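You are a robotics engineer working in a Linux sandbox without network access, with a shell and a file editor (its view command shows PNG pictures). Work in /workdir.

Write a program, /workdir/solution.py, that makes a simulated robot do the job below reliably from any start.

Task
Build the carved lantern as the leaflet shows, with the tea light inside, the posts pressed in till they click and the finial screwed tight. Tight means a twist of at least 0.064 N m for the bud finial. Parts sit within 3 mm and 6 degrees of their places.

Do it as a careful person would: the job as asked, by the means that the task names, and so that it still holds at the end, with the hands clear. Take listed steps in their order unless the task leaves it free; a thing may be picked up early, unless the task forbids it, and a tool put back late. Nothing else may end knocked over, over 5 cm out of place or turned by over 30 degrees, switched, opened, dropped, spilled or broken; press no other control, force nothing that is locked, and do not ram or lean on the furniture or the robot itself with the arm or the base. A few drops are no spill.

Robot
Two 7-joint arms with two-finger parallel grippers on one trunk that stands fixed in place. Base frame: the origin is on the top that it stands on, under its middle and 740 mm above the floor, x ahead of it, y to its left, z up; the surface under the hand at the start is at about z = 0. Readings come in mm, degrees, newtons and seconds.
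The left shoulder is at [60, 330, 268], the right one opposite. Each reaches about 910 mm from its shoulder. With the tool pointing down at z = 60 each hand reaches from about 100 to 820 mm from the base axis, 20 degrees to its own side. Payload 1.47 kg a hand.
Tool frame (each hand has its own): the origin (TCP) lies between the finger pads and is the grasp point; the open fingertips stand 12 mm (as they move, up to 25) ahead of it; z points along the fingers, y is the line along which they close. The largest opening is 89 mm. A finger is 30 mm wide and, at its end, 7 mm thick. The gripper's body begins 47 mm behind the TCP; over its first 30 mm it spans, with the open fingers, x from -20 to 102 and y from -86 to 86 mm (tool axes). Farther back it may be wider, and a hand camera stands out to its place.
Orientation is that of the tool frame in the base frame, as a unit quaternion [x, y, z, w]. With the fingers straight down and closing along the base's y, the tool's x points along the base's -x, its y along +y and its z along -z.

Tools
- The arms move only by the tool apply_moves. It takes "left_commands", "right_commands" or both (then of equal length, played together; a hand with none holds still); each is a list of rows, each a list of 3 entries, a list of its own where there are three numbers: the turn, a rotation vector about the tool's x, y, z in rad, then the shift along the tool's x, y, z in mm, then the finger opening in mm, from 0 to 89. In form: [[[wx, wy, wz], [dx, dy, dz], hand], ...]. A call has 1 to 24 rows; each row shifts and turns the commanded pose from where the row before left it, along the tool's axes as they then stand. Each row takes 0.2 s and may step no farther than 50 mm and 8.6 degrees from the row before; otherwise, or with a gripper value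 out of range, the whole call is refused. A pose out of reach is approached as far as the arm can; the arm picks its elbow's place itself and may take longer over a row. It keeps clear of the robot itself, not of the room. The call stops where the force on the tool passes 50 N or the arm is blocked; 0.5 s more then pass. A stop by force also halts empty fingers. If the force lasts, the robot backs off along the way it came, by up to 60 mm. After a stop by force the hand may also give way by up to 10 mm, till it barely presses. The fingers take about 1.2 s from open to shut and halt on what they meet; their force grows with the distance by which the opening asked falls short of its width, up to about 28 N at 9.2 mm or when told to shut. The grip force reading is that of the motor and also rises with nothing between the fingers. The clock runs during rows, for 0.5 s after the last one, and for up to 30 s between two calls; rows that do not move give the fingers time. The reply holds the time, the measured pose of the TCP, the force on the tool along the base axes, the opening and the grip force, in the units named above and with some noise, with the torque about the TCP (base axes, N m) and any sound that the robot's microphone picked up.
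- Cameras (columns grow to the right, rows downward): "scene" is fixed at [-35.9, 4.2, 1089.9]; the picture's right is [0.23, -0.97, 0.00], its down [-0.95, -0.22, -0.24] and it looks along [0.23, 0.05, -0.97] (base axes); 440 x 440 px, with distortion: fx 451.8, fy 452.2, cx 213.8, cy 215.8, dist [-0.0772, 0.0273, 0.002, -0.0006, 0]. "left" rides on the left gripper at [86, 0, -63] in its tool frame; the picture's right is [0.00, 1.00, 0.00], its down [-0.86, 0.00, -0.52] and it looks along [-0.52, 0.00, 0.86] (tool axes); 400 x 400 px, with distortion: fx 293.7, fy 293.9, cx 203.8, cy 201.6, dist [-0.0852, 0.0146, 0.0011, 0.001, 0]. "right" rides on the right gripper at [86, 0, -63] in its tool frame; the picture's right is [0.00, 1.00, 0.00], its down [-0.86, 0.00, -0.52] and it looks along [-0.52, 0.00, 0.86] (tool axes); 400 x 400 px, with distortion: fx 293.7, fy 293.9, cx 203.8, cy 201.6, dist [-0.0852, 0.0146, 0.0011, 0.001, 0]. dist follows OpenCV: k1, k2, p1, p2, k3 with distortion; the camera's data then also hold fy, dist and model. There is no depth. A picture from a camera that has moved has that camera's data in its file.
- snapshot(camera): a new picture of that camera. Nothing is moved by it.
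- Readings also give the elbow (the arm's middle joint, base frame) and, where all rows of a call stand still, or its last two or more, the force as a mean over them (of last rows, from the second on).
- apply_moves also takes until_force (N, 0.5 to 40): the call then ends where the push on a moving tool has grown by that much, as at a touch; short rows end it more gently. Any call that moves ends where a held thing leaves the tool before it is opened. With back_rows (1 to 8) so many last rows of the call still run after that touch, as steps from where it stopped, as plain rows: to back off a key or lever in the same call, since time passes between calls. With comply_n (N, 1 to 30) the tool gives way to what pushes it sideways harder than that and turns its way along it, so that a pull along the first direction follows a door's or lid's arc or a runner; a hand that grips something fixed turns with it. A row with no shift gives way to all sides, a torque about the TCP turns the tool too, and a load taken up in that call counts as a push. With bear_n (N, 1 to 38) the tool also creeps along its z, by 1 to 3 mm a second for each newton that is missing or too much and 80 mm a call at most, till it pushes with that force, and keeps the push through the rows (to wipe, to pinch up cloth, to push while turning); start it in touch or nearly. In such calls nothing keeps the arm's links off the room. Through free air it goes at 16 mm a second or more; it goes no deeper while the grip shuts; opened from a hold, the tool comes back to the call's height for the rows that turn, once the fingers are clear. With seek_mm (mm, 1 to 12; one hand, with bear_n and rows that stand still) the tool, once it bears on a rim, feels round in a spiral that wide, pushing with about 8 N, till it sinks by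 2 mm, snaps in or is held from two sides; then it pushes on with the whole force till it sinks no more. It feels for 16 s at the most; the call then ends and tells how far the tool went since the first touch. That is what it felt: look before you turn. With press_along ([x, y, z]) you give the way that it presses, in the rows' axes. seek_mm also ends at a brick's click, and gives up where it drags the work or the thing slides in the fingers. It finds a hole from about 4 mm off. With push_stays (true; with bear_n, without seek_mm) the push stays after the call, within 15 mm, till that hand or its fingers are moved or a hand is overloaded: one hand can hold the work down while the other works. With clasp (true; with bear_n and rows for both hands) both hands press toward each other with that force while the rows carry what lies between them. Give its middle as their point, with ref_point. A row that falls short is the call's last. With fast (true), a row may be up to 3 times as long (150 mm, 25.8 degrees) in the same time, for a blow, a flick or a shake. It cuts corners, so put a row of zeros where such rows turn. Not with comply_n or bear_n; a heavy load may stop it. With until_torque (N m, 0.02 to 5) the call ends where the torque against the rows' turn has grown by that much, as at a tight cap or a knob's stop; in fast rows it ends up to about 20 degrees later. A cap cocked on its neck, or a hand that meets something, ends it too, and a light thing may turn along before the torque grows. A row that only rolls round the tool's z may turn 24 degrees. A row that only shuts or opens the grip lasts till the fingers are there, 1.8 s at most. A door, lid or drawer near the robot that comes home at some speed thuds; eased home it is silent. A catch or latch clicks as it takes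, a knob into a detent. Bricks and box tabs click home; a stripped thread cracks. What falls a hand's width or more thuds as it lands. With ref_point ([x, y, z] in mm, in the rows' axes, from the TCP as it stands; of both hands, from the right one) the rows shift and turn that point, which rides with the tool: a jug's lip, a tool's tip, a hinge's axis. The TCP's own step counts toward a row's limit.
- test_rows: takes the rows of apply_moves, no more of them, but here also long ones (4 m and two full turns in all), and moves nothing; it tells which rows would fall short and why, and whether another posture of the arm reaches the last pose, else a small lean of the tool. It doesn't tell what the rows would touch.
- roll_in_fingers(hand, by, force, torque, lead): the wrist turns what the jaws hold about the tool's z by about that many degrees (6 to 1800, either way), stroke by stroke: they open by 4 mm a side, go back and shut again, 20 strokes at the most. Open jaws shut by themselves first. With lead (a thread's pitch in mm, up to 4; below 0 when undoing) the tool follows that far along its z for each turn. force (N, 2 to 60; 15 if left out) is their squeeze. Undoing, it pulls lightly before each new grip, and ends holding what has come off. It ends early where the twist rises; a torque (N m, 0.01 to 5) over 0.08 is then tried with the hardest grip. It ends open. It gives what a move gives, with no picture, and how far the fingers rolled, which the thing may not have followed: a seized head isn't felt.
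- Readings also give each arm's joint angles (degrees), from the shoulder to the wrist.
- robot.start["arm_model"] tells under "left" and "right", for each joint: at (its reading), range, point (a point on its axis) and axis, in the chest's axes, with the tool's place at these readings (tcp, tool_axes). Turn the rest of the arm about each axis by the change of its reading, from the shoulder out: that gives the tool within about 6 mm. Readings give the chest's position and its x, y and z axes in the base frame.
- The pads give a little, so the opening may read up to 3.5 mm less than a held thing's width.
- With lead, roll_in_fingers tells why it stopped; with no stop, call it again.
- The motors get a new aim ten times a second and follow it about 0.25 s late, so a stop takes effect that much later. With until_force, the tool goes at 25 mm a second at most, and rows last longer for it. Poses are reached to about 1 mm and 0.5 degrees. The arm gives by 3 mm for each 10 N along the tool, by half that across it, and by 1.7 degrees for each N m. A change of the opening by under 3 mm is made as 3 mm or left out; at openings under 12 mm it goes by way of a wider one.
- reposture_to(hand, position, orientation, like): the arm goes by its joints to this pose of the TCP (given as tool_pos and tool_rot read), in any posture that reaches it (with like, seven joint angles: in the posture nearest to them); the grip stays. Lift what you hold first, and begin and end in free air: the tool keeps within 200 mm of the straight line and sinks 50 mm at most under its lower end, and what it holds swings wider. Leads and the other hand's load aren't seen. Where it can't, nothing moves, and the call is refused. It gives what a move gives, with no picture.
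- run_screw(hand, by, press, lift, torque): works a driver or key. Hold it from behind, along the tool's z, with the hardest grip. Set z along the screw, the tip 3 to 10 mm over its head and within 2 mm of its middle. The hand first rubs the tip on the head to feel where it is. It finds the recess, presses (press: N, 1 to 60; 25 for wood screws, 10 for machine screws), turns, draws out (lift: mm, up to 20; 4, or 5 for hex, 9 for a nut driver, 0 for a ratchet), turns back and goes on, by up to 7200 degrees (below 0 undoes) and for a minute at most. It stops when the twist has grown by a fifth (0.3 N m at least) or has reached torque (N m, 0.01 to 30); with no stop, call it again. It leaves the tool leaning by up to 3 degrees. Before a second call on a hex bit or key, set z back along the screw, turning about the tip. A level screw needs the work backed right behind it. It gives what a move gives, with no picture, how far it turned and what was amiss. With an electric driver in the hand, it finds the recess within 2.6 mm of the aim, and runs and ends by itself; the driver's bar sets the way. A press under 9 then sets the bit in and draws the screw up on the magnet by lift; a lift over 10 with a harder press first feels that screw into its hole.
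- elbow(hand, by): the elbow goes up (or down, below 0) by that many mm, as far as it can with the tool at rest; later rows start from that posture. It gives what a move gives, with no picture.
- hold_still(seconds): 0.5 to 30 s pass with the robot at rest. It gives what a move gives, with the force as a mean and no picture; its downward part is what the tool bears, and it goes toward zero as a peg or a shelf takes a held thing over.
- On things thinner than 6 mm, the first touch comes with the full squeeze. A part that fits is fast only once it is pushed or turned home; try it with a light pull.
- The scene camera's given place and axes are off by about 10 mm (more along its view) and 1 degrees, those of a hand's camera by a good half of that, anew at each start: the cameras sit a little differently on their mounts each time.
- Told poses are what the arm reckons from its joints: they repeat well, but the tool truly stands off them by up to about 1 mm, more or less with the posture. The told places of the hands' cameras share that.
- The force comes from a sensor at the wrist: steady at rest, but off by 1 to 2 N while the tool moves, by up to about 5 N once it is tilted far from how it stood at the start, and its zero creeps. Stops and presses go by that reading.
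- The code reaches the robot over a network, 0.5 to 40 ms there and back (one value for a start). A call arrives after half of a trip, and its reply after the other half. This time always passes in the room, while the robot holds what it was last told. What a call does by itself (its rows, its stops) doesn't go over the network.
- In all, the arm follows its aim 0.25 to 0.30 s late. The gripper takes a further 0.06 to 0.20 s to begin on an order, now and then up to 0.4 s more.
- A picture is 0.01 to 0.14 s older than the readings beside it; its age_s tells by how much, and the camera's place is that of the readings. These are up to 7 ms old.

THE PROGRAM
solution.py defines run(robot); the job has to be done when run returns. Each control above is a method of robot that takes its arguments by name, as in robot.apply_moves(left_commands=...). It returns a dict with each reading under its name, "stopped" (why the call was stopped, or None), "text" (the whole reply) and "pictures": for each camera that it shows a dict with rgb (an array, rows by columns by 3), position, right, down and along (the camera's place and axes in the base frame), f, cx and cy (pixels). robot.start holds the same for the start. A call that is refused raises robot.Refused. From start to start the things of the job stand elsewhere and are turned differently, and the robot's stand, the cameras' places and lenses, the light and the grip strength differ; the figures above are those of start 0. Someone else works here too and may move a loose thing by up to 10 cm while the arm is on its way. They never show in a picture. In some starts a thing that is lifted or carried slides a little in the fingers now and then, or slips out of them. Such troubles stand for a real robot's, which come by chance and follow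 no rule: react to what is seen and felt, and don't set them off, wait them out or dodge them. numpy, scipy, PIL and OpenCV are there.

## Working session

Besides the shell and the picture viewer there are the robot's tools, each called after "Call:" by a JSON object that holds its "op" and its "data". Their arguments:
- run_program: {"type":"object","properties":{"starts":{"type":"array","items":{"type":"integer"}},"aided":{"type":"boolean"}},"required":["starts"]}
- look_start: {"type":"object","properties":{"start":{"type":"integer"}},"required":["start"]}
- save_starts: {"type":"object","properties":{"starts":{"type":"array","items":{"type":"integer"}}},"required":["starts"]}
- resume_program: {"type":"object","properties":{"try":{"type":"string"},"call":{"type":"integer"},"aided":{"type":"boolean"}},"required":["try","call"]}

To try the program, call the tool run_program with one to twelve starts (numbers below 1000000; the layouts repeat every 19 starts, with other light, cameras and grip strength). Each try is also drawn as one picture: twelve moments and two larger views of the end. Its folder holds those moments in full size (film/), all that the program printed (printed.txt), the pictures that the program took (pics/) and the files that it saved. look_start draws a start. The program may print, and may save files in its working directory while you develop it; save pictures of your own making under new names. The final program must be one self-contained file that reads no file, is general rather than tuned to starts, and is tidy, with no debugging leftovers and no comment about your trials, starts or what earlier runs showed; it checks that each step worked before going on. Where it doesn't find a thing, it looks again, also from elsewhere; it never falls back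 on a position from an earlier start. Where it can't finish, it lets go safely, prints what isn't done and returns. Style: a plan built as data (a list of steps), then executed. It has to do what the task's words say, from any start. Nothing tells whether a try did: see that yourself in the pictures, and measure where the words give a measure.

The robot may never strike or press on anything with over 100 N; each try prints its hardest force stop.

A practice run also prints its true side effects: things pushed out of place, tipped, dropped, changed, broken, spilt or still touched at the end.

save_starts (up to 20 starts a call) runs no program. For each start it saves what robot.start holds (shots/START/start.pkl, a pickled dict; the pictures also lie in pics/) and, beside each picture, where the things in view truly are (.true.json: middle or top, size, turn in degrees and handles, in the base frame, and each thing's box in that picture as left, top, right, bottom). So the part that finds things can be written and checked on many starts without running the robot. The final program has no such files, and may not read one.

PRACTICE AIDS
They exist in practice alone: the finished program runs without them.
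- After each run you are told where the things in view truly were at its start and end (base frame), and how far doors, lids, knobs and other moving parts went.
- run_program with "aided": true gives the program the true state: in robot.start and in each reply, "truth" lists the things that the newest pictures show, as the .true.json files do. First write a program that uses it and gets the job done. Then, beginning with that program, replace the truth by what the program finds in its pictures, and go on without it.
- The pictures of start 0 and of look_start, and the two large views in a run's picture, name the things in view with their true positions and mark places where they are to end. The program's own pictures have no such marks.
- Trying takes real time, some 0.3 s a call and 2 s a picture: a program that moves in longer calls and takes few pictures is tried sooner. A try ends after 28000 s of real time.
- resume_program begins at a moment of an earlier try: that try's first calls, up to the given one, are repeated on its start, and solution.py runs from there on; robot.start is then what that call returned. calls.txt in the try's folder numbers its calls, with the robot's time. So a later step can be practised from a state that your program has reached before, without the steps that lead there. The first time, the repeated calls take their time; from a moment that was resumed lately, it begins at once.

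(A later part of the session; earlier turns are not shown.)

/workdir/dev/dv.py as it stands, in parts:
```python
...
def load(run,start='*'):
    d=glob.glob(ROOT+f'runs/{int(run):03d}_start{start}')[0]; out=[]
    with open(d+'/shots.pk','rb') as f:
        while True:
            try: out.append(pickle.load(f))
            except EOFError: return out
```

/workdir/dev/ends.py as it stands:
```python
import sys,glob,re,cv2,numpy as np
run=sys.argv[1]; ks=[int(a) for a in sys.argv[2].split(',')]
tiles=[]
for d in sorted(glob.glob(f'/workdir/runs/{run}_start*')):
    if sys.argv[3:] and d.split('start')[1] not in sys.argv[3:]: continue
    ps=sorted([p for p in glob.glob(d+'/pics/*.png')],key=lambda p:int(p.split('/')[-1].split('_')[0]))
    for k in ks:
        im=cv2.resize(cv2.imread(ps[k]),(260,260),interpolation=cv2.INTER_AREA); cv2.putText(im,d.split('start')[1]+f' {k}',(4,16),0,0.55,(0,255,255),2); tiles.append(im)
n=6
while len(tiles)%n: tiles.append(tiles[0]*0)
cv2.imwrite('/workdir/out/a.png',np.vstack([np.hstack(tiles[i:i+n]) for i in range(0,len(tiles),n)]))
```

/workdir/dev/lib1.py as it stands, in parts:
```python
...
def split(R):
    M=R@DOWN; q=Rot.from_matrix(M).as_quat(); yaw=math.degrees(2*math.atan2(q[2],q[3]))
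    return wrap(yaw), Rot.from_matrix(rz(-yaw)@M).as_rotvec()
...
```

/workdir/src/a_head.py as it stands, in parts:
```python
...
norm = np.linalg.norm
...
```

View /workdir/out/a.png

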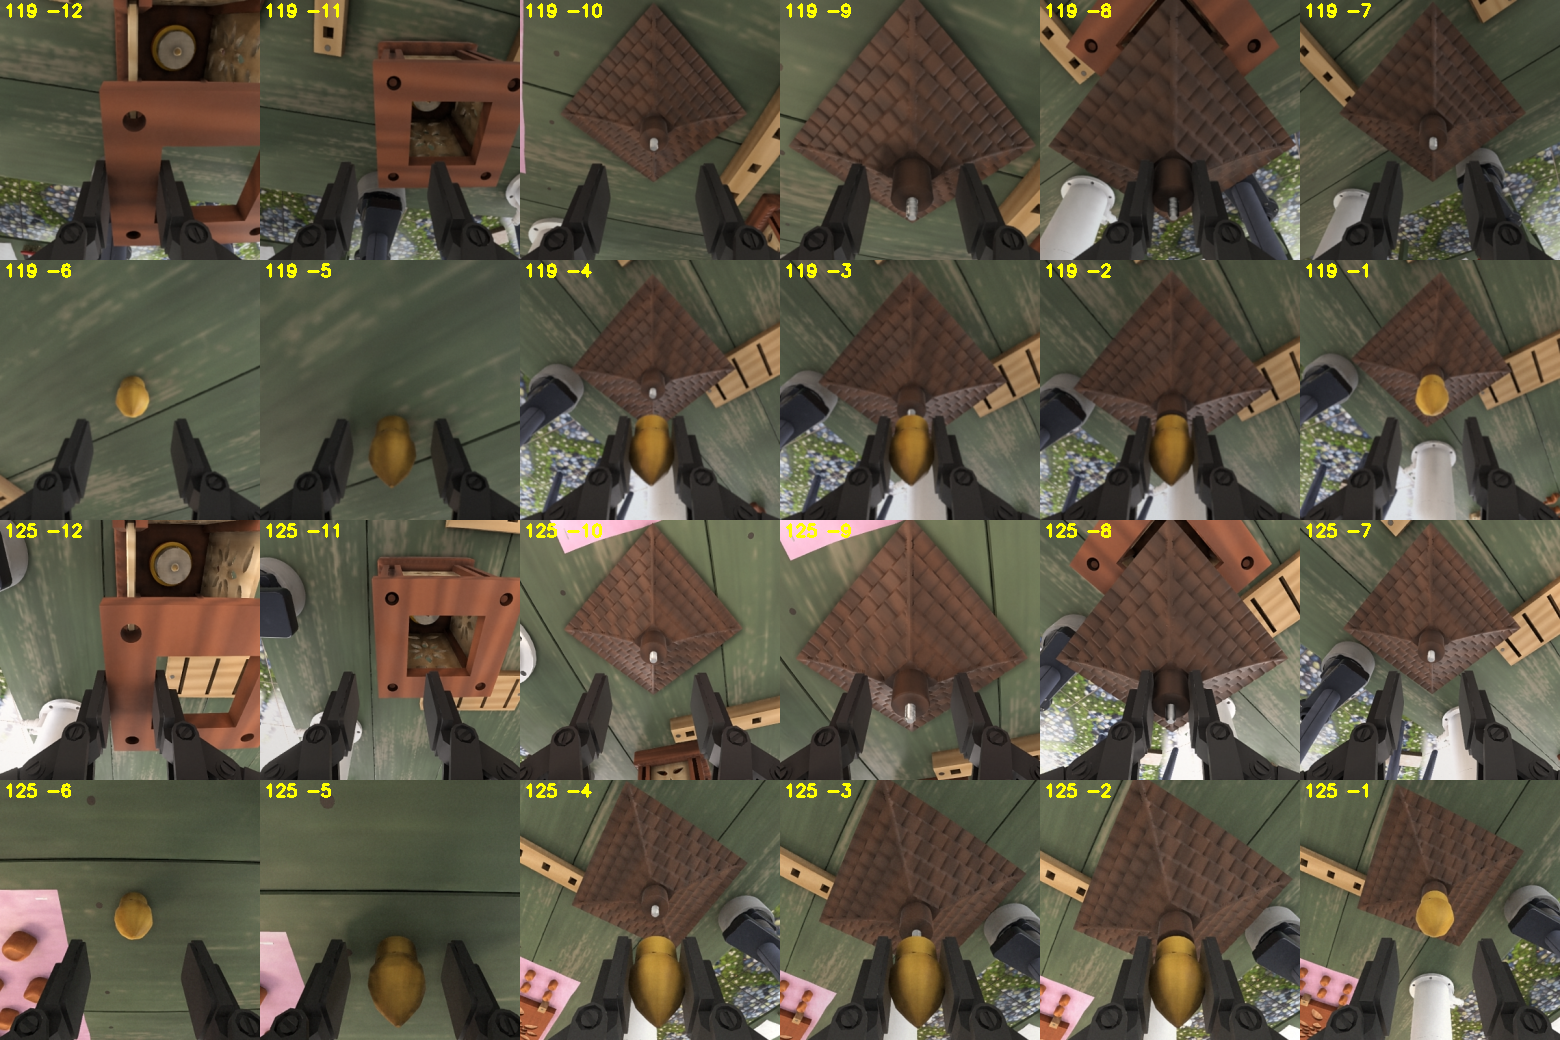

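```bash
cd /workdir; python3 dev/ends.py 034 -12,-1
```

```text
(no output)
```

View /workdir/out/a.png

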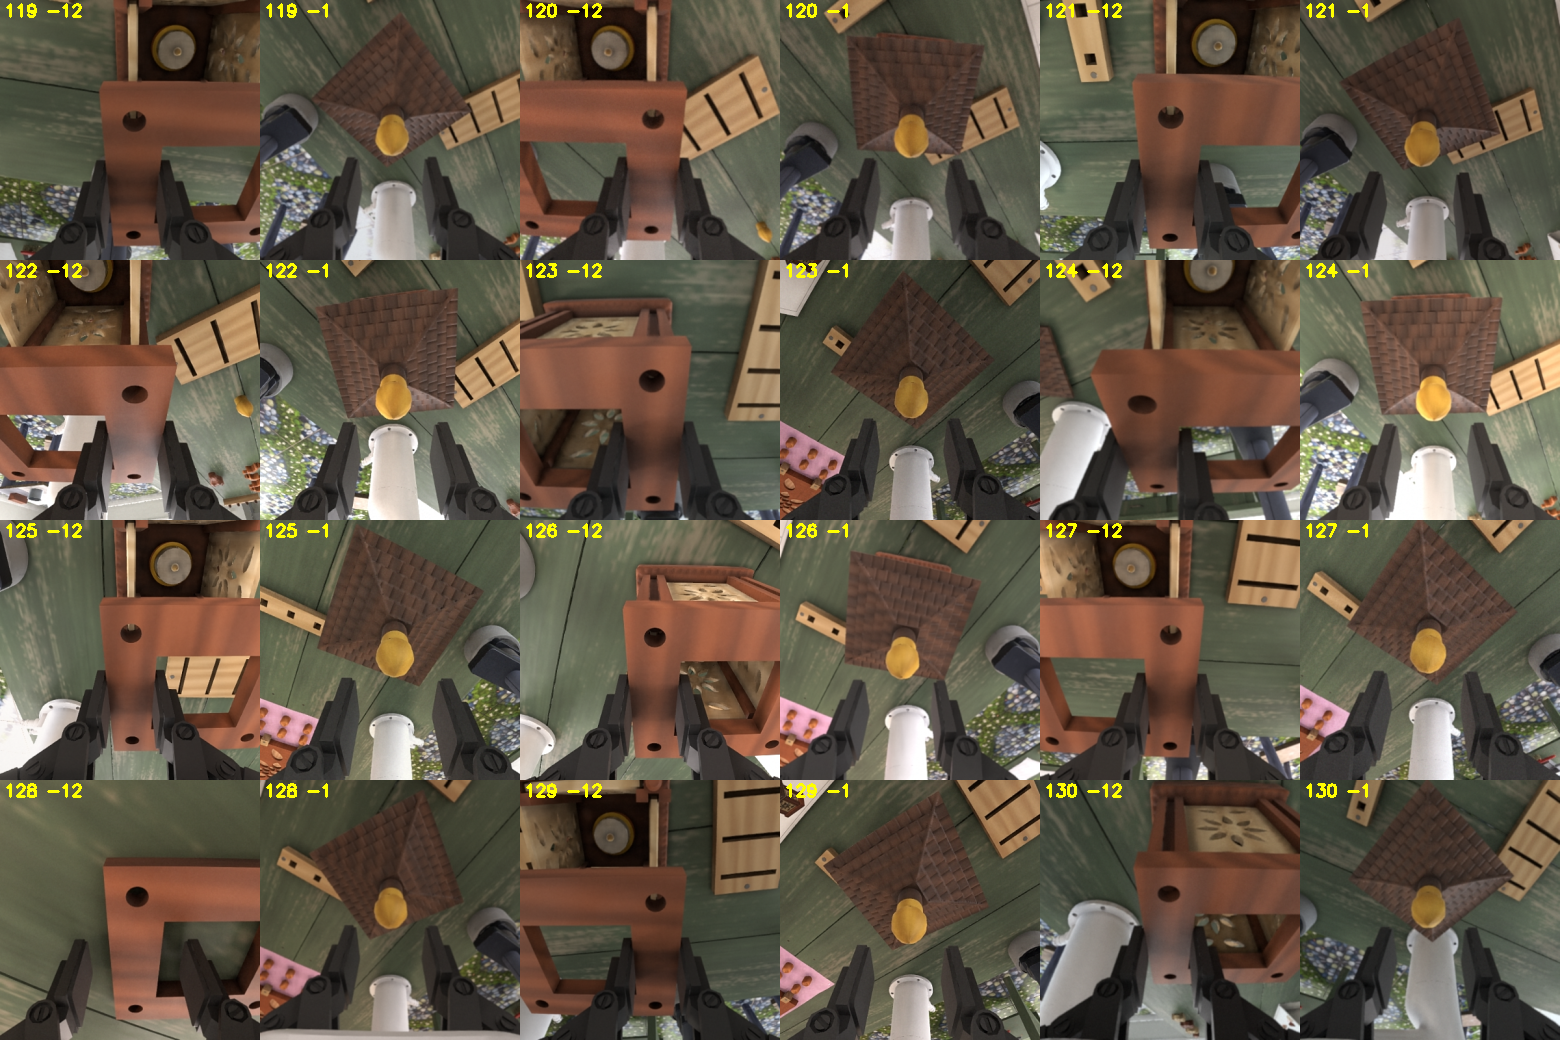

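Call:
{"op": "run_program", "data": {"starts": [131,132,133,134,135,136,137,138,143,147,149,152]}}

```text
start 131: the program ran to its end; ended at 1110 s after 598 calls; force stops 0; side effects: none; picture: runs/035_start131/film.png
truly, at the start (base frame, mm): lantern base middle [206.0, 16.0, 13.0], turned 46.0 degrees; brass candle cup middle [410.0, -234.0, 9.0], turned 53.0 degrees; battery tea light middle [299.0, 218.0, 19.0], turned 6.0 degrees; pierced panel middle [231.0, -140.0, 57.0], turned -90.0 degrees; pierced panel middle [283.0, -140.0, 57.0], turned -90.0 degrees; pierced panel middle [335.0, -140.0, 57.0], turned -90.0 degrees; pierced panel middle [387.0, -140.0, 57.0], turned -90.0 degrees; top frame middle [314.0, -362.0, 7.0], turned -83.0 degrees; lantern roof middle [234.0, 344.0, 39.0], turned -75.0 degrees; grooved post middle [231.0, 160.0, 74.0], turned -90.0 degrees; grooved post middle [283.0, 160.0, 74.0], turned -90.0 degrees; grooved post middle [335.0, 160.0, 74.0], turned -90.0 degrees; grooved post middle [387.0, 160.0, 74.0], turned -90.0 degrees; bud finial middle [534.0, 276.0, 15.0], turned -104.0 degrees; carved lantern leaflet middle [580.0, -40.0, 133.0], turned -89.0 degrees; round petal middle [419.0, 488.0, 10.0], turned 89.0 degrees
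truly, at the end (base frame, mm): lantern base middle [209.0, 17.0, 13.0], turned 43.0 degrees; pierced panel middle [176.0, -15.0, 79.0], turned -47.0 degrees; lantern roof middle [209.0, 17.0, 179.0], turned -49.0 degrees; grooved post middle [144.0, 19.0, 78.0], turned -137.0 degrees; grooved post middle [207.0, -48.0, 78.0], turned 133.0 degrees; bud finial middle [209.0, 17.0, 229.0], turned -136.0 degrees; hip piece middle [-8.0, -772.0, 12.0], turned -96.0 degrees; upper tail piece middle [-13.0, -660.0, 12.0], turned -85.0 degrees; chest piece middle [-15.0, -892.0, 12.0], turned -82.0 degrees
The lantern is built.

start 132: the program ran to its end; ended at 1158 s after 620 calls; force stops 0; side effects: none; picture: runs/035_start132/film.png
truly, at the start (base frame, mm): lantern base middle [199.0, -89.0, 13.0], turned -23.0 degrees; brass candle cup middle [345.0, -54.0, 9.0], turned -94.0 degrees; battery tea light middle [470.0, -341.0, 19.0], turned -118.0 degrees; pierced panel middle [281.0, -240.0, 57.0], turned -90.0 degrees; pierced panel middle [333.0, -240.0, 57.0], turned -90.0 degrees; pierced panel middle [385.0, -240.0, 57.0], turned -90.0 degrees; pierced panel middle [437.0, -240.0, 57.0], turned -90.0 degrees; top frame middle [265.0, -406.0, 7.0], turned 40.0 degrees; lantern roof middle [357.0, 190.0, 39.0], turned 10.0 degrees; grooved post middle [281.0, 60.0, 74.0], turned -90.0 degrees; grooved post middle [333.0, 60.0, 74.0], turned -90.0 degrees; grooved post middle [385.0, 60.0, 74.0], turned -90.0 degrees; grooved post middle [437.0, 60.0, 74.0], turned -90.0 degrees; bud finial middle [140.0, 167.0, 15.0], turned 162.0 degrees; carved lantern leaflet middle [621.0, -117.0, 133.0], turned -93.0 degrees; round petal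 middle [469.0, 388.0, 10.0], turned 89.0 degrees
truly, at the end (base frame, mm): lantern base middle [198.0, -90.0, 13.0], turned -25.0 degrees; lantern roof middle [198.0, -90.0, 179.0], turned -26.0 degrees; grooved post middle [137.0, -112.0, 78.0], turned -24.0 degrees; bud finial middle [198.0, -90.0, 229.0], turned 40.0 degrees
The lantern is built.

start 133: the program ran to its end; ended at 1285 s after 690 calls; force stops 0; side effects: none; picture: runs/035_start133/film.png
truly, at the start (base frame, mm): lantern base middle [181.0, 128.0, 13.0], turned -74.0 degrees; brass candle cup middle [329.0, 161.0, 9.0], turned 103.0 degrees; battery tea light middle [365.0, 75.0, 19.0], turned 83.0 degrees; pierced panel middle [181.0, -40.0, 57.0], turned -90.0 degrees; pierced panel middle [233.0, -40.0, 57.0], turned -90.0 degrees; pierced panel middle [285.0, -40.0, 57.0], turned -90.0 degrees; pierced panel middle [337.0, -40.0, 57.0], turned -90.0 degrees; top frame middle [302.0, -229.0, 7.0], turned 38.0 degrees; lantern roof middle [222.0, 464.0, 39.0], turned -112.0 degrees; grooved post middle [181.0, 260.0, 74.0], turned -90.0 degrees; grooved post middle [233.0, 260.0, 74.0], turned -90.0 degrees; grooved post middle [285.0, 260.0, 74.0], turned -90.0 degrees; grooved post middle [337.0, 260.0, 74.0], turned -90.0 degrees; bud finial middle [364.0, 318.0, 15.0], turned 167.0 degrees; carved lantern leaflet middle [531.0, 106.0, 133.0], turned -89.0 degrees; round petal middle [369.0, 588.0, 10.0], turned 89.0 degrees
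truly, at the end (base frame, mm): lantern base middle [183.0, 128.0, 13.0], turned -74.0 degrees; pierced panel middle [138.0, 116.0, 79.0], turned -74.0 degrees; lantern roof middle [183.0, 128.0, 179.0], turned -166.0 degrees; grooved post middle [126.0, 160.0, 78.0], turned 16.0 degrees; grooved post middle [151.0, 71.0, 78.0], turned 106.0 degrees; bud finial middle [183.0, 128.0, 229.0], turned 38.0 degrees; chest piece middle [-65.0, -792.0, 12.0], turned -82.0 degrees; hip piece middle [-58.0, -672.0, 12.0], turned -96.0 degrees; upper tail piece middle [-63.0, -560.0, 12.0], turned -85.0 degrees
Trying again to put the top frame on the posts: the top frame slipped out of the fingers.
The lantern is built.

start 134: the program ran to its end; ended at 1447 s after 732 calls; force stops 0; side effects: none; picture: runs/035_start134/film.png
truly, at the start (base frame, mm): lantern base middle [247.0, 23.0, 13.0], turned 31.0 degrees; brass candle cup middle [388.0, 67.0, 9.0], turned 71.0 degrees; pierced panel middle [231.0, -140.0, 57.0], turned -90.0 degrees; pierced panel middle [283.0, -140.0, 57.0], turned -90.0 degrees; pierced panel middle [335.0, -140.0, 57.0], turned -90.0 degrees; pierced panel middle [387.0, -140.0, 57.0], turned -90.0 degrees; top frame middle [217.0, -318.0, 7.0], turned -165.0 degrees; lantern roof middle [302.0, 308.0, 39.0], turned -92.0 degrees; grooved post middle [231.0, 160.0, 74.0], turned -90.0 degrees; grooved post middle [283.0, 160.0, 74.0], turned -90.0 degrees; grooved post middle [335.0, 160.0, 74.0], turned -90.0 degrees; grooved post middle [387.0, 160.0, 74.0], turned -90.0 degrees; bud finial middle [528.0, 303.0, 15.0], turned 155.0 degrees; carved lantern leaflet middle [551.0, 33.0, 133.0], turned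 -93.0 degrees; round petal middle [419.0, 488.0, 10.0], turned 89.0 degrees; round petal middle [354.0, 488.0, 10.0], turned -89.0 degrees
truly, at the end (base frame, mm): lantern base middle [246.0, 24.0, 13.0], turned 31.0 degrees; brass candle cup middle [246.0, 24.0, 29.0], turned 146.0 degrees; battery tea light middle [246.0, 25.0, 49.0], turned -27.0 degrees; pierced panel middle [286.0, 48.0, 79.0], turned -59.0 degrees; pierced panel middle [222.0, 63.0, 79.0], turned -149.0 degrees; pierced panel middle [269.0, -16.0, 79.0], turned -149.0 degrees; pierced panel middle [207.0, 1.0, 79.0], turned -59.0 degrees; top frame middle [245.0, 24.0, 141.0], turned -150.0 degrees; lantern roof middle [245.0, 24.0, 179.0], turned -61.0 degrees; grooved post middle [309.0, 7.0, 78.0], turned -59.0 degrees; grooved post middle [183.0, 40.0, 78.0], turned -59.0 degrees; grooved post middle [262.0, 87.0, 78.0], turned -149.0 degrees; grooved post middle [230.0, -39.0, 78.0], turned -149.0 degrees; hip piece middle [-8.0, -772.0, 12.0], turned -96.0 degrees; upper tail piece middle [-13.0, -660.0, 12.0], turned -85.0 degrees; chest piece middle [-15.0, -892.0, 12.0], turned -82.0 degrees
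Trying again to get the finial ready: the finial is not where it was.
Trying again to get the finial ready: the finial is not where it was.
The lantern is built.

start 135: the program ran to its end; ended at 1093 s after 582 calls; force stops 0; side effects: none; picture: runs/035_start135/film.png
truly, at the start (base frame, mm): lantern base middle [272.0, 55.0, 13.0], turned -81.0 degrees; brass candle cup middle [423.0, 84.0, 9.0], turned -39.0 degrees; pierced panel middle [231.0, -140.0, 57.0], turned -90.0 degrees; pierced panel middle [283.0, -140.0, 57.0], turned -90.0 degrees; pierced panel middle [335.0, -140.0, 57.0], turned -90.0 degrees; pierced panel middle [387.0, -140.0, 57.0], turned -90.0 degrees; top frame middle [269.0, -311.0, 7.0], turned 63.0 degrees; lantern roof middle [225.0, 281.0, 39.0], turned 164.0 degrees; grooved post middle [231.0, 160.0, 74.0], turned -90.0 degrees; grooved post middle [283.0, 160.0, 74.0], turned -90.0 degrees; grooved post middle [335.0, 160.0, 74.0], turned -90.0 degrees; grooved post middle [387.0, 160.0, 74.0], turned -90.0 degrees; bud finial middle [410.0, 374.0, 15.0], turned -63.0 degrees; carved lantern leaflet middle [583.0, 20.0, 133.0], turned -90.0 degrees; round petal middle [419.0, 488.0, 10.0], turned 89.0 degrees; round petal middle [354.0, 488.0, 10.0], turned -89.0 degrees
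truly, at the end (base frame, mm): lantern base middle [273.0, 55.0, 13.0], turned -81.0 degrees; brass candle cup middle [273.0, 55.0, 29.0], turned 19.0 degrees; battery tea light middle [273.0, 56.0, 49.0], turned -67.0 degrees; pierced panel middle [265.0, 100.0, 79.0], turned 9.0 degrees; pierced panel middle [280.0, 10.0, 79.0], turned -171.0 degrees; top frame middle [273.0, 55.0, 141.0], turned 99.0 degrees; lantern roof middle [273.0, 55.0, 179.0], turned -83.0 degrees; grooved post middle [311.0, 108.0, 78.0], turned -81.0 degrees; grooved post middle [220.0, 93.0, 78.0], turned -171.0 degrees; grooved post middle [235.0, 3.0, 78.0], turned -171.0 degrees; bud finial middle [273.0, 55.0, 229.0], turned 15.0 degrees; hip piece middle [-8.0, -772.0, 12.0], turned -96.0 degrees; upper tail piece middle [-13.0, -660.0, 12.0], turned -85.0 degrees; chest piece middle [-15.0, -892.0, 12.0], turned -82.0 degrees
The lantern is built.

start 136: the program ran to its end; ended at 1248 s after 640 calls; force stops 0; side effects: none; picture: runs/035_start136/film.png
truly, at the start (base frame, mm): lantern base middle [277.0, 125.0, 13.0], turned -109.0 degrees; brass candle cup middle [422.0, 120.0, 9.0], turned -28.0 degrees; battery tea light middle [494.0, 148.0, 19.0], turned 104.0 degrees; pierced panel middle [281.0, -40.0, 57.0], turned -90.0 degrees; pierced panel middle [333.0, -40.0, 57.0], turned -90.0 degrees; pierced panel middle [385.0, -40.0, 57.0], turned -90.0 degrees; pierced panel middle [437.0, -40.0, 57.0], turned -90.0 degrees; top frame middle [429.0, -179.0, 7.0], turned 19.0 degrees; lantern roof middle [296.0, 413.0, 39.0], turned -118.0 degrees; grooved post middle [281.0, 260.0, 74.0], turned -90.0 degrees; grooved post middle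 [333.0, 260.0, 74.0], turned -90.0 degrees; grooved post middle [385.0, 260.0, 74.0], turned -90.0 degrees; grooved post middle [437.0, 260.0, 74.0], turned -90.0 degrees; bud finial middle [442.0, 479.0, 15.0], turned -77.0 degrees; round petal middle [404.0, 588.0, 10.0], turned -89.0 degrees; round petal middle [469.0, 588.0, 10.0], turned 89.0 degrees
truly, at the end (base frame, mm): lantern base middle [276.0, 123.0, 13.0], turned -110.0 degrees; battery tea light middle [276.0, 123.0, 49.0], turned -156.0 degrees; pierced panel middle [292.0, 166.0, 79.0], turned -20.0 degrees; pierced panel middle [259.0, 80.0, 79.0], turned 160.0 degrees; top frame middle [276.0, 123.0, 141.0], turned -21.0 degrees; lantern roof middle [276.0, 123.0, 179.0], turned 158.0 degrees; grooved post middle [303.0, 64.0, 78.0], turned -111.0 degrees; grooved post middle [335.0, 150.0, 78.0], turned -110.0 degrees; grooved post middle [216.0, 96.0, 78.0], turned -111.0 degrees; bud finial middle [276.0, 123.0, 229.0], turned 157.0 degrees
The lantern is built.

start 137: the program ran to its end; ended at 1208 s after 634 calls; force stops 0; side effects: none; picture: runs/035_start137/film.png
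truly, at the start (base frame, mm): lantern base middle [309.0, -1.0, 13.0], turned -74.0 degrees; brass candle cup middle [357.0, 315.0, 9.0], turned -135.0 degrees; battery tea light middle [438.0, -24.0, 19.0], turned -123.0 degrees; pierced panel middle [231.0, -140.0, 57.0], turned -90.0 degrees; pierced panel middle [283.0, -140.0, 57.0], turned -90.0 degrees; pierced panel middle [335.0, -140.0, 57.0], turned -90.0 degrees; pierced panel middle [387.0, -140.0, 57.0], turned -90.0 degrees; top frame middle [362.0, -316.0, 7.0], turned -122.0 degrees; lantern roof middle [217.0, 291.0, 39.0], turned -100.0 degrees; grooved post middle [231.0, 160.0, 74.0], turned -90.0 degrees; grooved post middle [283.0, 160.0, 74.0], turned -90.0 degrees; grooved post middle [335.0, 160.0, 74.0], turned -90.0 degrees; grooved post middle [387.0, 160.0, 74.0], turned -90.0 degrees; bud finial middle [437.0, 109.0, 15.0], turned 62.0 degrees; carved lantern leaflet middle [585.0, -62.0, 133.0], turned -90.0 degrees; round petal middle [419.0, 488.0, 10.0], turned 89.0 degrees
truly, at the end (base frame, mm): lantern base middle [309.0, 0.0, 13.0], turned -76.0 degrees; pierced panel middle [321.0, -45.0, 79.0], turned -166.0 degrees; pierced panel middle [265.0, -12.0, 79.0], turned 105.0 degrees; lantern roof middle [309.0, 0.0, 179.0], turned -77.0 degrees; grooved post middle [365.0, -34.0, 78.0], turned -165.0 degrees; grooved post middle [276.0, -57.0, 78.0], turned -165.0 degrees; grooved post middle [253.0, 33.0, 78.0], turned -165.0 degrees; bud finial middle [309.0, 0.0, 229.0], turned 43.0 degrees; hip piece middle [-8.0, -772.0, 12.0], turned -96.0 degrees; upper tail piece middle [-13.0, -660.0, 12.0], turned -85.0 degrees; chest piece middle [-15.0, -892.0, 12.0],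 turned -82.0 degrees
Trying again to put the top frame on the posts: the top frame slipped out of the fingers.
Trying again to put the roof on the frame: the roof is not where it was.
The lantern is built.

start 138: the program ran to its end; ended at 1106 s after 597 calls; force stops 0; side effects: none; picture: runs/035_start138/film.png
truly, at the start (base frame, mm): lantern base middle [228.0, -28.0, 13.0], turned 10.0 degrees; brass candle cup middle [453.0, -9.0, 9.0], turned 43.0 degrees; battery tea light middle [180.0, -179.0, 19.0], turned -76.0 degrees; pierced panel middle [281.0, -190.0, 57.0], turned -90.0 degrees; pierced panel middle [333.0, -190.0, 57.0], turned -90.0 degrees; pierced panel middle [385.0, -190.0, 57.0], turned -90.0 degrees; pierced panel middle [437.0, -190.0, 57.0], turned -90.0 degrees; top frame middle [221.0, -362.0, 7.0], turned -114.0 degrees; lantern roof middle [362.0, 250.0, 39.0], turned 63.0 degrees; grooved post middle [281.0, 110.0, 74.0], turned -90.0 degrees; grooved post middle [333.0, 110.0, 74.0], turned -90.0 degrees; grooved post middle [385.0, 110.0, 74.0], turned -90.0 degrees; grooved post middle [437.0, 110.0, 74.0], turned -90.0 degrees; bud finial middle [361.0, -66.0, 15.0], turned -17.0 degrees; carved lantern leaflet middle [614.0, -19.0, 133.0], turned -89.0 degrees; round petal middle [404.0, 438.0, 10.0], turned -89.0 degrees
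truly, at the end (base frame, mm): lantern base middle [228.0, -29.0, 13.0], turned 9.0 degrees; pierced panel middle [235.0, -74.0, 79.0], turned 9.0 degrees; pierced panel middle [183.0, -35.0, 79.0], turned -81.0 degrees; lantern roof middle [228.0, -29.0, 179.0], turned 7.0 degrees; grooved post middle [175.0, 10.0, 78.0], turned -171.0 degrees; grooved post middle [280.0, -67.0, 78.0], turned -171.0 degrees; grooved post middle [190.0, -81.0, 78.0], turned -171.0 degrees; bud finial middle [228.0, -29.0, 229.0], turned 131.0 degrees
The lantern is built.

start 143: the program ran to its end; ended at 1223 s after 638 calls; force stops 0; side effects: none; picture: runs/035_start143/film.png
truly, at the start (base frame, mm): lantern base middle [228.0, -11.0, 13.0], turned 65.0 degrees; brass candle cup middle [548.0, 266.0, 9.0], turned -142.0 degrees; battery tea light middle [386.0, -358.0, 19.0], turned 150.0 degrees; pierced panel middle [281.0, -190.0, 57.0], turned -90.0 degrees; pierced panel middle [333.0, -190.0, 57.0], turned -90.0 degrees; pierced panel middle [385.0, -190.0, 57.0], turned -90.0 degrees; pierced panel middle [437.0, -190.0, 57.0], turned -90.0 degrees; top frame middle [196.0, -359.0, 7.0], turned -11.0 degrees; lantern roof middle [229.0, 303.0, 39.0], turned -122.0 degrees; grooved post middle [281.0, 110.0, 74.0], turned -90.0 degrees; grooved post middle [333.0, 110.0, 74.0], turned -90.0 degrees; grooved post middle [385.0, 110.0, 74.0], turned -90.0 degrees; grooved post middle [437.0, 110.0, 74.0], turned -90.0 degrees; bud finial middle [448.0, -83.0, 15.0], turned -20.0 degrees; carved lantern leaflet middle [630.0, 5.0, 133.0], turned -89.0 degrees; round petal middle [404.0, 438.0, 10.0], turned -89.0 degrees
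truly, at the end (base frame, mm): lantern base middle [230.0, -13.0, 13.0], turned 65.0 degrees; pierced panel middle [249.0, 28.0, 79.0], turned -25.0 degrees; pierced panel middle [188.0, 5.0, 79.0], turned -115.0 degrees; pierced panel middle [271.0, -33.0, 79.0], turned -115.0 degrees; top frame middle [230.0, -14.0, 141.0], turned -25.0 degrees; lantern roof middle [230.0, -14.0, 179.0], turned -117.0 degrees; grooved post middle [208.0, 48.0, 78.0], turned -115.0 degrees; grooved post middle [291.0, 9.0, 78.0], turned -115.0 degrees; grooved post middle [169.0, -36.0, 78.0], turned 155.0 degrees; bud finial middle [230.0, -14.0, 229.0], turned 116.0 degrees
Trying again to get the finial ready: the finial is not where it was.
The lantern is built.

start 147: the program ran to its end; ended at 1193 s after 634 calls; force stops 0; side effects: none; picture: runs/035_start147/film.png
truly, at the start (base frame, mm): lantern base middle [290.0, -15.0, 13.0], turned -118.0 degrees; brass candle cup middle [432.0, 55.0, 9.0], turned 161.0 degrees; battery tea light middle [456.0, -40.0, 19.0], turned -98.0 degrees; pierced panel middle [281.0, -190.0, 57.0], turned -90.0 degrees; pierced panel middle [333.0, -190.0, 57.0], turned -90.0 degrees; pierced panel middle [385.0, -190.0, 57.0], turned -90.0 degrees; pierced panel middle [437.0, -190.0, 57.0], turned -90.0 degrees; top frame middle [455.0, -450.0, 7.0], turned -55.0 degrees; lantern roof middle [248.0, 263.0, 39.0], turned -141.0 degrees; grooved post middle [281.0, 110.0, 74.0], turned -90.0 degrees; grooved post middle [333.0, 110.0, 74.0], turned -90.0 degrees; grooved post middle [385.0, 110.0, 74.0], turned -90.0 degrees; grooved post middle [437.0, 110.0, 74.0], turned -90.0 degrees; bud finial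 middle [444.0, 200.0, 15.0], turned 133.0 degrees; carved lantern leaflet middle [633.0, -30.0, 133.0], turned -90.0 degrees; round petal middle [339.0, 438.0, 10.0], turned -81.0 degrees
truly, at the end (base frame, mm): lantern base middle [290.0, -16.0, 13.0], turned -119.0 degrees; lantern roof middle [290.0, -15.0, 179.0], turned 150.0 degrees; grooved post middle [271.0, 47.0, 78.0], turned 151.0 degrees; grooved post middle [227.0, -34.0, 78.0], turned 151.0 degrees; bud finial middle [290.0, -15.0, 229.0], turned 56.0 degrees
Trying again to put the top frame on the posts: the top frame slipped out of the fingers.
The lantern is built.

start 149: the program ran to its end; ended at 1083 s after 586 calls; force stops 0; side effects: none; picture: runs/035_start149/film.png
truly, at the start (base frame, mm): lantern base middle [265.0, -227.0, 13.0], turned -107.0 degrees; brass candle cup middle [435.0, -220.0, 9.0], turned 153.0 degrees; battery tea light middle [170.0, -61.0, 19.0], turned 132.0 degrees; pierced panel middle [281.0, -390.0, 57.0], turned -90.0 degrees; pierced panel middle [333.0, -390.0, 57.0], turned -90.0 degrees; pierced panel middle [385.0, -390.0, 57.0], turned -90.0 degrees; pierced panel middle [437.0, -390.0, 57.0], turned -90.0 degrees; top frame middle [138.0, -488.0, 7.0], turned -137.0 degrees; lantern roof middle [346.0, 71.0, 39.0], turned -99.0 degrees; grooved post middle [281.0, -90.0, 74.0], turned -90.0 degrees; grooved post middle [333.0, -90.0, 74.0], turned -90.0 degrees; grooved post middle [385.0, -90.0, 74.0], turned -90.0 degrees; grooved post middle [437.0, -90.0, 74.0], turned -90.0 degrees; bud finial middle [487.0, 99.0, 15.0], turned -167.0 degrees; carved lantern leaflet middle [626.0, -339.0, 133.0],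 turned -91.0 degrees; round petal middle [404.0, 238.0, 10.0], turned -89.0 degrees
truly, at the end (base frame, mm): lantern base middle [265.0, -226.0, 13.0], turned -107.0 degrees; brass candle cup middle [265.0, -227.0, 29.0], turned 135.0 degrees; battery tea light middle [265.0, -226.0, 49.0], turned 40.0 degrees; pierced panel middle [221.0, -212.0, 79.0], turned 73.0 degrees; pierced panel middle [251.0, -269.0, 79.0], turned -17.0 degrees; pierced panel middle [278.0, -181.0, 79.0], turned -17.0 degrees; top frame middle [265.0, -226.0, 141.0], turned 72.0 degrees; lantern roof middle [265.0, -226.0, 179.0], turned 161.0 degrees; grooved post middle [323.0, -196.0, 78.0], turned -107.0 degrees; grooved post middle [235.0, -169.0, 78.0], turned -107.0 degrees; grooved post middle [295.0, -284.0, 78.0], turned 163.0 degrees; grooved post middle [207.0, -256.0, 78.0], turned -17.0 degrees; bud finial middle [265.0, -226.0, 229.0], turned -19.0 degrees
Trying again to put the tea light in the cup: the tea light is not where it was.
The lantern is built.

start 152: the program ran to its end; ended at 1210 s after 641 calls; force stops 0; side effects: none; picture: runs/035_start152/film.png
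truly, at the start (base frame, mm): lantern base middle [181.0, 128.0, 13.0], turned -74.0 degrees; brass candle cup middle [329.0, 161.0, 9.0], turned 103.0 degrees; battery tea light middle [365.0, 75.0, 19.0], turned 83.0 degrees; pierced panel middle [181.0, -40.0, 57.0], turned -90.0 degrees; pierced panel middle [233.0, -40.0, 57.0], turned -90.0 degrees; pierced panel middle [285.0, -40.0, 57.0], turned -90.0 degrees; pierced panel middle [337.0, -40.0, 57.0], turned -90.0 degrees; top frame middle [302.0, -229.0, 7.0], turned 38.0 degrees; lantern roof middle [222.0, 463.0, 39.0], turned -112.0 degrees; grooved post middle [181.0, 260.0, 74.0], turned -90.0 degrees; grooved post middle [233.0, 260.0, 74.0], turned -90.0 degrees; grooved post middle [285.0, 260.0, 74.0], turned -90.0 degrees; grooved post middle [337.0, 260.0, 74.0], turned -90.0 degrees; bud finial middle [364.0, 318.0, 15.0], turned 167.0 degrees; carved lantern leaflet middle [531.0, 106.0, 133.0], turned -89.0 degrees; round petal middle [369.0, 588.0, 10.0], turned 89.0 degrees
truly, at the end (base frame, mm): lantern base middle [183.0, 129.0, 13.0], turned -74.0 degrees; pierced panel middle [138.0, 117.0, 79.0], turned -73.0 degrees; lantern roof middle [183.0, 129.0, 179.0], turned -165.0 degrees; grooved post middle [126.0, 160.0, 78.0], turned -74.0 degrees; grooved post middle [151.0, 72.0, 78.0], turned -74.0 degrees; bud finial middle [183.0, 129.0, 229.0], turned -85.0 degrees; chest piece middle [-65.0, -792.0, 12.0], turned -82.0 degrees; hip piece middle [-58.0, -672.0, 12.0], turned -96.0 degrees; upper tail piece middle [-63.0, -560.0, 12.0], turned -85.0 degrees
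Trying again to get the finial ready: the finial slipped out of the fingers.
The lantern is built.
```

```bash
cd /workdir; python3 dev/ends.py 034 -18,-17,-16,-15,-14,-13 123
```

```text
(no output)
```

View /workdir/out/a.png

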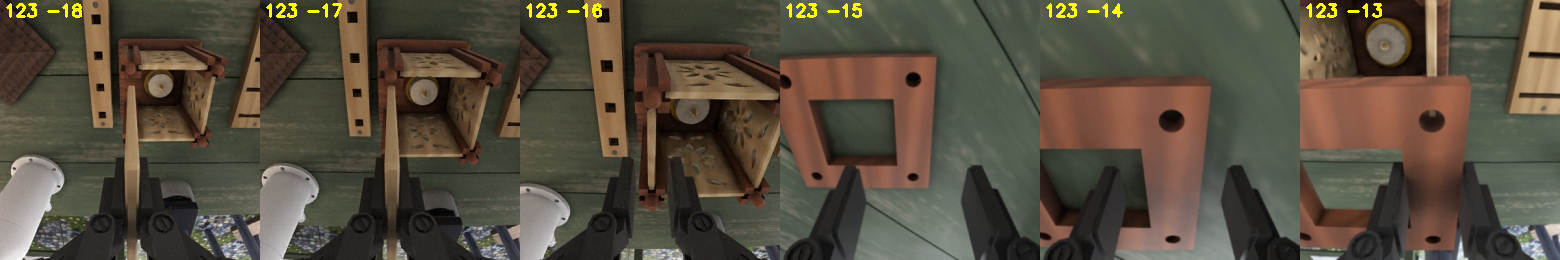

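View /workdir/runs/035_start134/film.png

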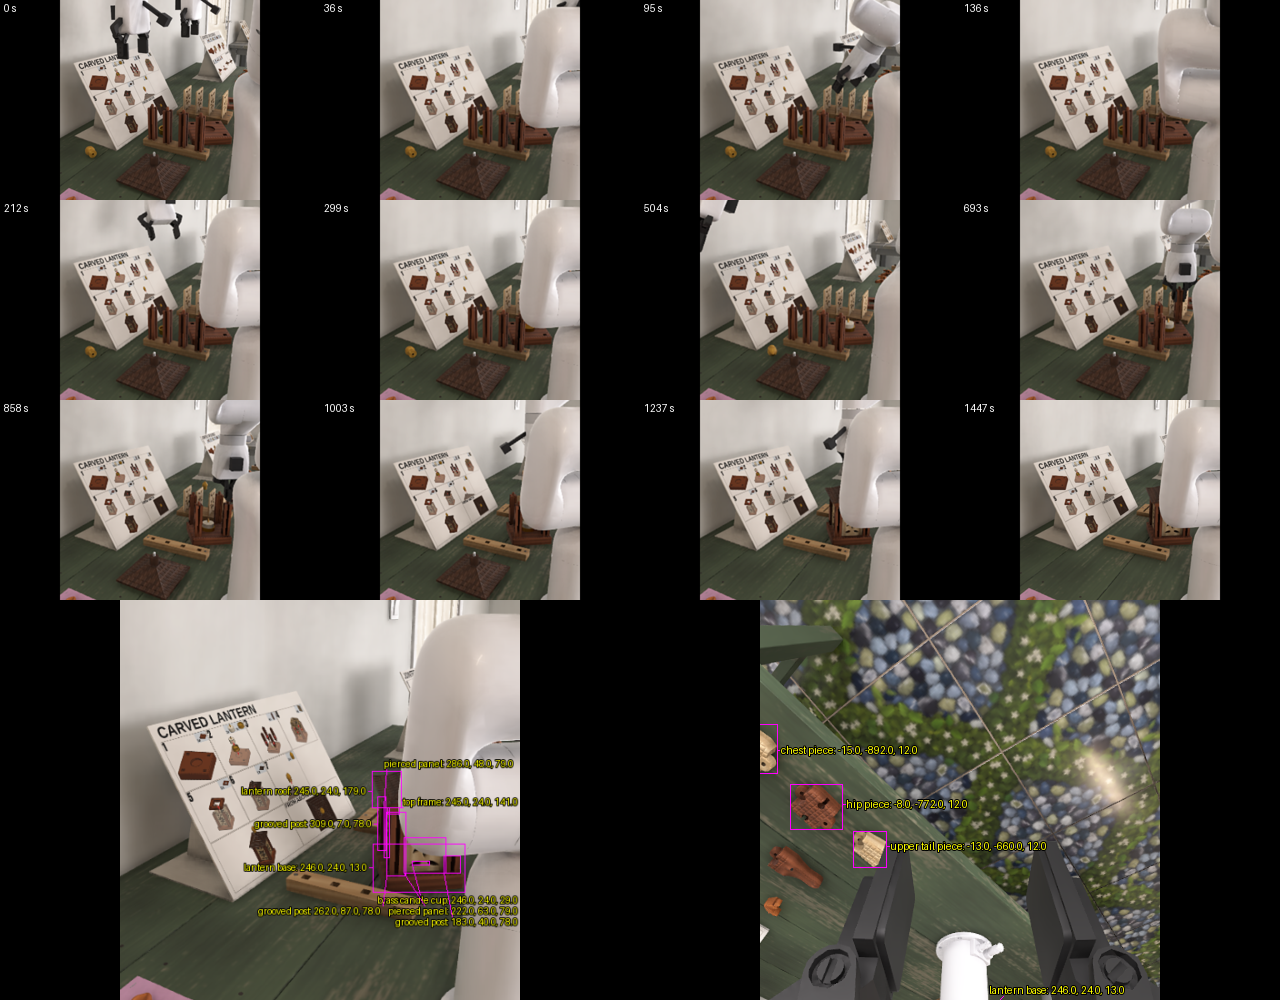

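```bash
cd /workdir; python3 dev/ends.py 035 -13,-1; grep -h "slipped" runs/03[0-3]*/printed.txt runs/029*/printed.txt runs/026*/printed.txt | sed -E 's/.*: the (.*) slipped.*/\1/' | sort | uniq -c
```

```text
      1 TOPPLE FAILED 652 the roof slipped out of the fingers
     20 cup
     12 finial
     11 roof
      8 tea light
     13 top frame
```

View /workdir/out/a.png

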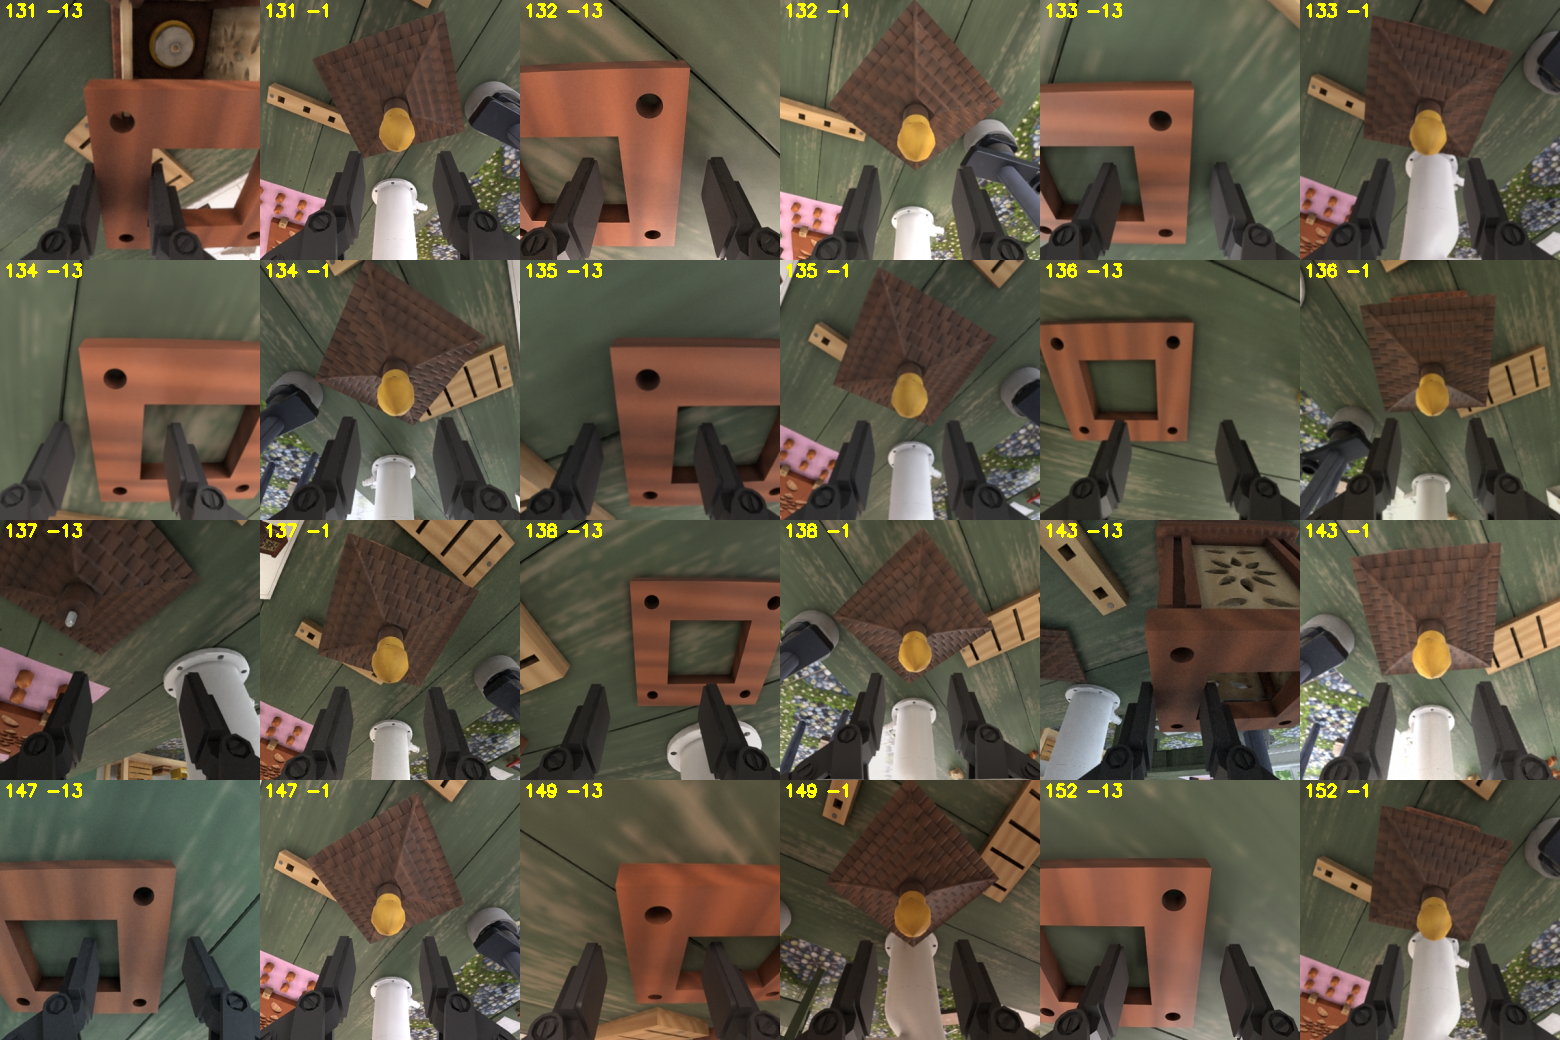

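```bash
cd /workdir; cat > dev/inside.py <<'E'
# the picture of each try that is taken after the last panel has been let go
import sys,glob,json,cv2,numpy as np
run=sys.argv[1]; tiles=[]
for d in sorted(glob.glob(f'/workdir/runs/{run}_start*')):
    ps=sorted(glob.glob(d+'/pics/*.png'),key=lambda p:int(p.split('/')[-1].split('_')[0]))
    def wood(p):
        a=cv2.imread(p).astype(float)+5; b,g,r=a[:260,100:300].transpose(2,0,1)
        return ((r>140)&(g/r>0.72)&(g/r<0.92)&(b/r>0.45)&(b/r<0.75)).mean()
    z=lambda p: json.load(open(p[:-3]+'json'))['position'][2]
    js=[json.load(open(p[:-3]+'json')) for p in ps[-45:]]
    P=np.array([j['position'] for j in js]); last=P[-1]
    near=np.linalg.norm(P[:,:2]-last[:2],axis=1)<235
    k=max(i for i in range(len(P)-12) if near[i] and 225<P[i,2]<250 and near[i-1] and P[i-1,2]>P[i,2]+20)
    for q in (ps[-45:][k-1],ps[-45:][k]):
        im=cv2.resize(cv2.imread(q),(260,260),interpolation=cv2.INTER_AREA); cv2.putText(im,d.split('start')[1],(4,16),0,0.55,(0,255,255),2); tiles.append(im)
n=6
while len(tiles)%n: tiles.append(tiles[0]*0)
cv2.imwrite('/workdir/out/a.png',np.vstack([np.hstack(tiles[i:i+n]) for i in range(0,len(tiles),n)]))
E
python3 - <<'E'
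import glob,json
ps=sorted(glob.glob('/workdir/runs/034_start123/pics/*.json'),key=lambda p:int(p.split('/')[-1].split('_')[0]))
print(json.load(open(ps[-1])).keys())
for p in ps[-22:]:
    j=json.load(open(p)); print(p.split('/')[-1],[round(v) for v in j.get('position',j.get('pos',[]))])
E
```

```text
dict_keys(['position', 'right', 'down', 'along', 'f', 'cx', 'cy', 'fy', 'dist', 'model', 'age_s'])
514_right.json [339, 151, 298]
523_right.json [339, 151, 240]
547_left.json [230, -226, 216]
550_left.json [232, -225, 158]
556_left.json [380, 110, 330]
558_left.json [379, 110, 295]
566_left.json [378, 110, 237]
587_right.json [465, -296, 151]
590_right.json [466, -297, 91]
599_right.json [324, 17, 261]
603_right.json [384, 18, 233]
608_right.json [384, 18, 286]
627_left.json [429, 327, 193]
630_left.json [430, 327, 133]
636_left.json [308, 50, 307]
643_left.json [356, 3, 334]
649_left.json [553, 313, 150]
652_left.json [553, 313, 90]
660_left.json [357, 2, 351]
662_left.json [357, 4, 317]
666_left.json [357, 4, 305]
684_left.json [352, -3, 357]
```

```bash
cd /workdir; cat > dev/inside.py <<'E'
# the picture of each try that is taken just before the last panel goes in, and the last one
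import sys,glob,json,cv2,numpy as np
run=sys.argv[1]; tiles=[]
for d in sorted(glob.glob(f'/workdir/runs/{run}_start*')):
    ps=sorted(glob.glob(d+'/pics/*.png'),key=lambda p:int(p.split('/')[-1].split('_')[0]))[-60:]
    P=np.array([json.load(open(p[:-3]+'json'))['position'] for p in ps]); z=P[:,2]
    k=max(i for i in range(1,len(P)-10) if 50<z[i-1]-z[i]<66 and 215<z[i]<275 and np.linalg.norm(P[i,:2]-P[i-1,:2])<12)
    for q in (ps[k-1],ps[-1]):
        im=cv2.resize(cv2.imread(q),(260,260),interpolation=cv2.INTER_AREA); cv2.putText(im,d.split('start')[1],(4,16),0,0.55,(0,255,255),2); tiles.append(im)
n=6
while len(tiles)%n: tiles.append(tiles[0]*0)
cv2.imwrite('/workdir/out/a.png',np.vstack([np.hstack(tiles[i:i+n]) for i in range(0,len(tiles),n)]))
E
python3 dev/inside.py 035
```

```text
(no output)
```

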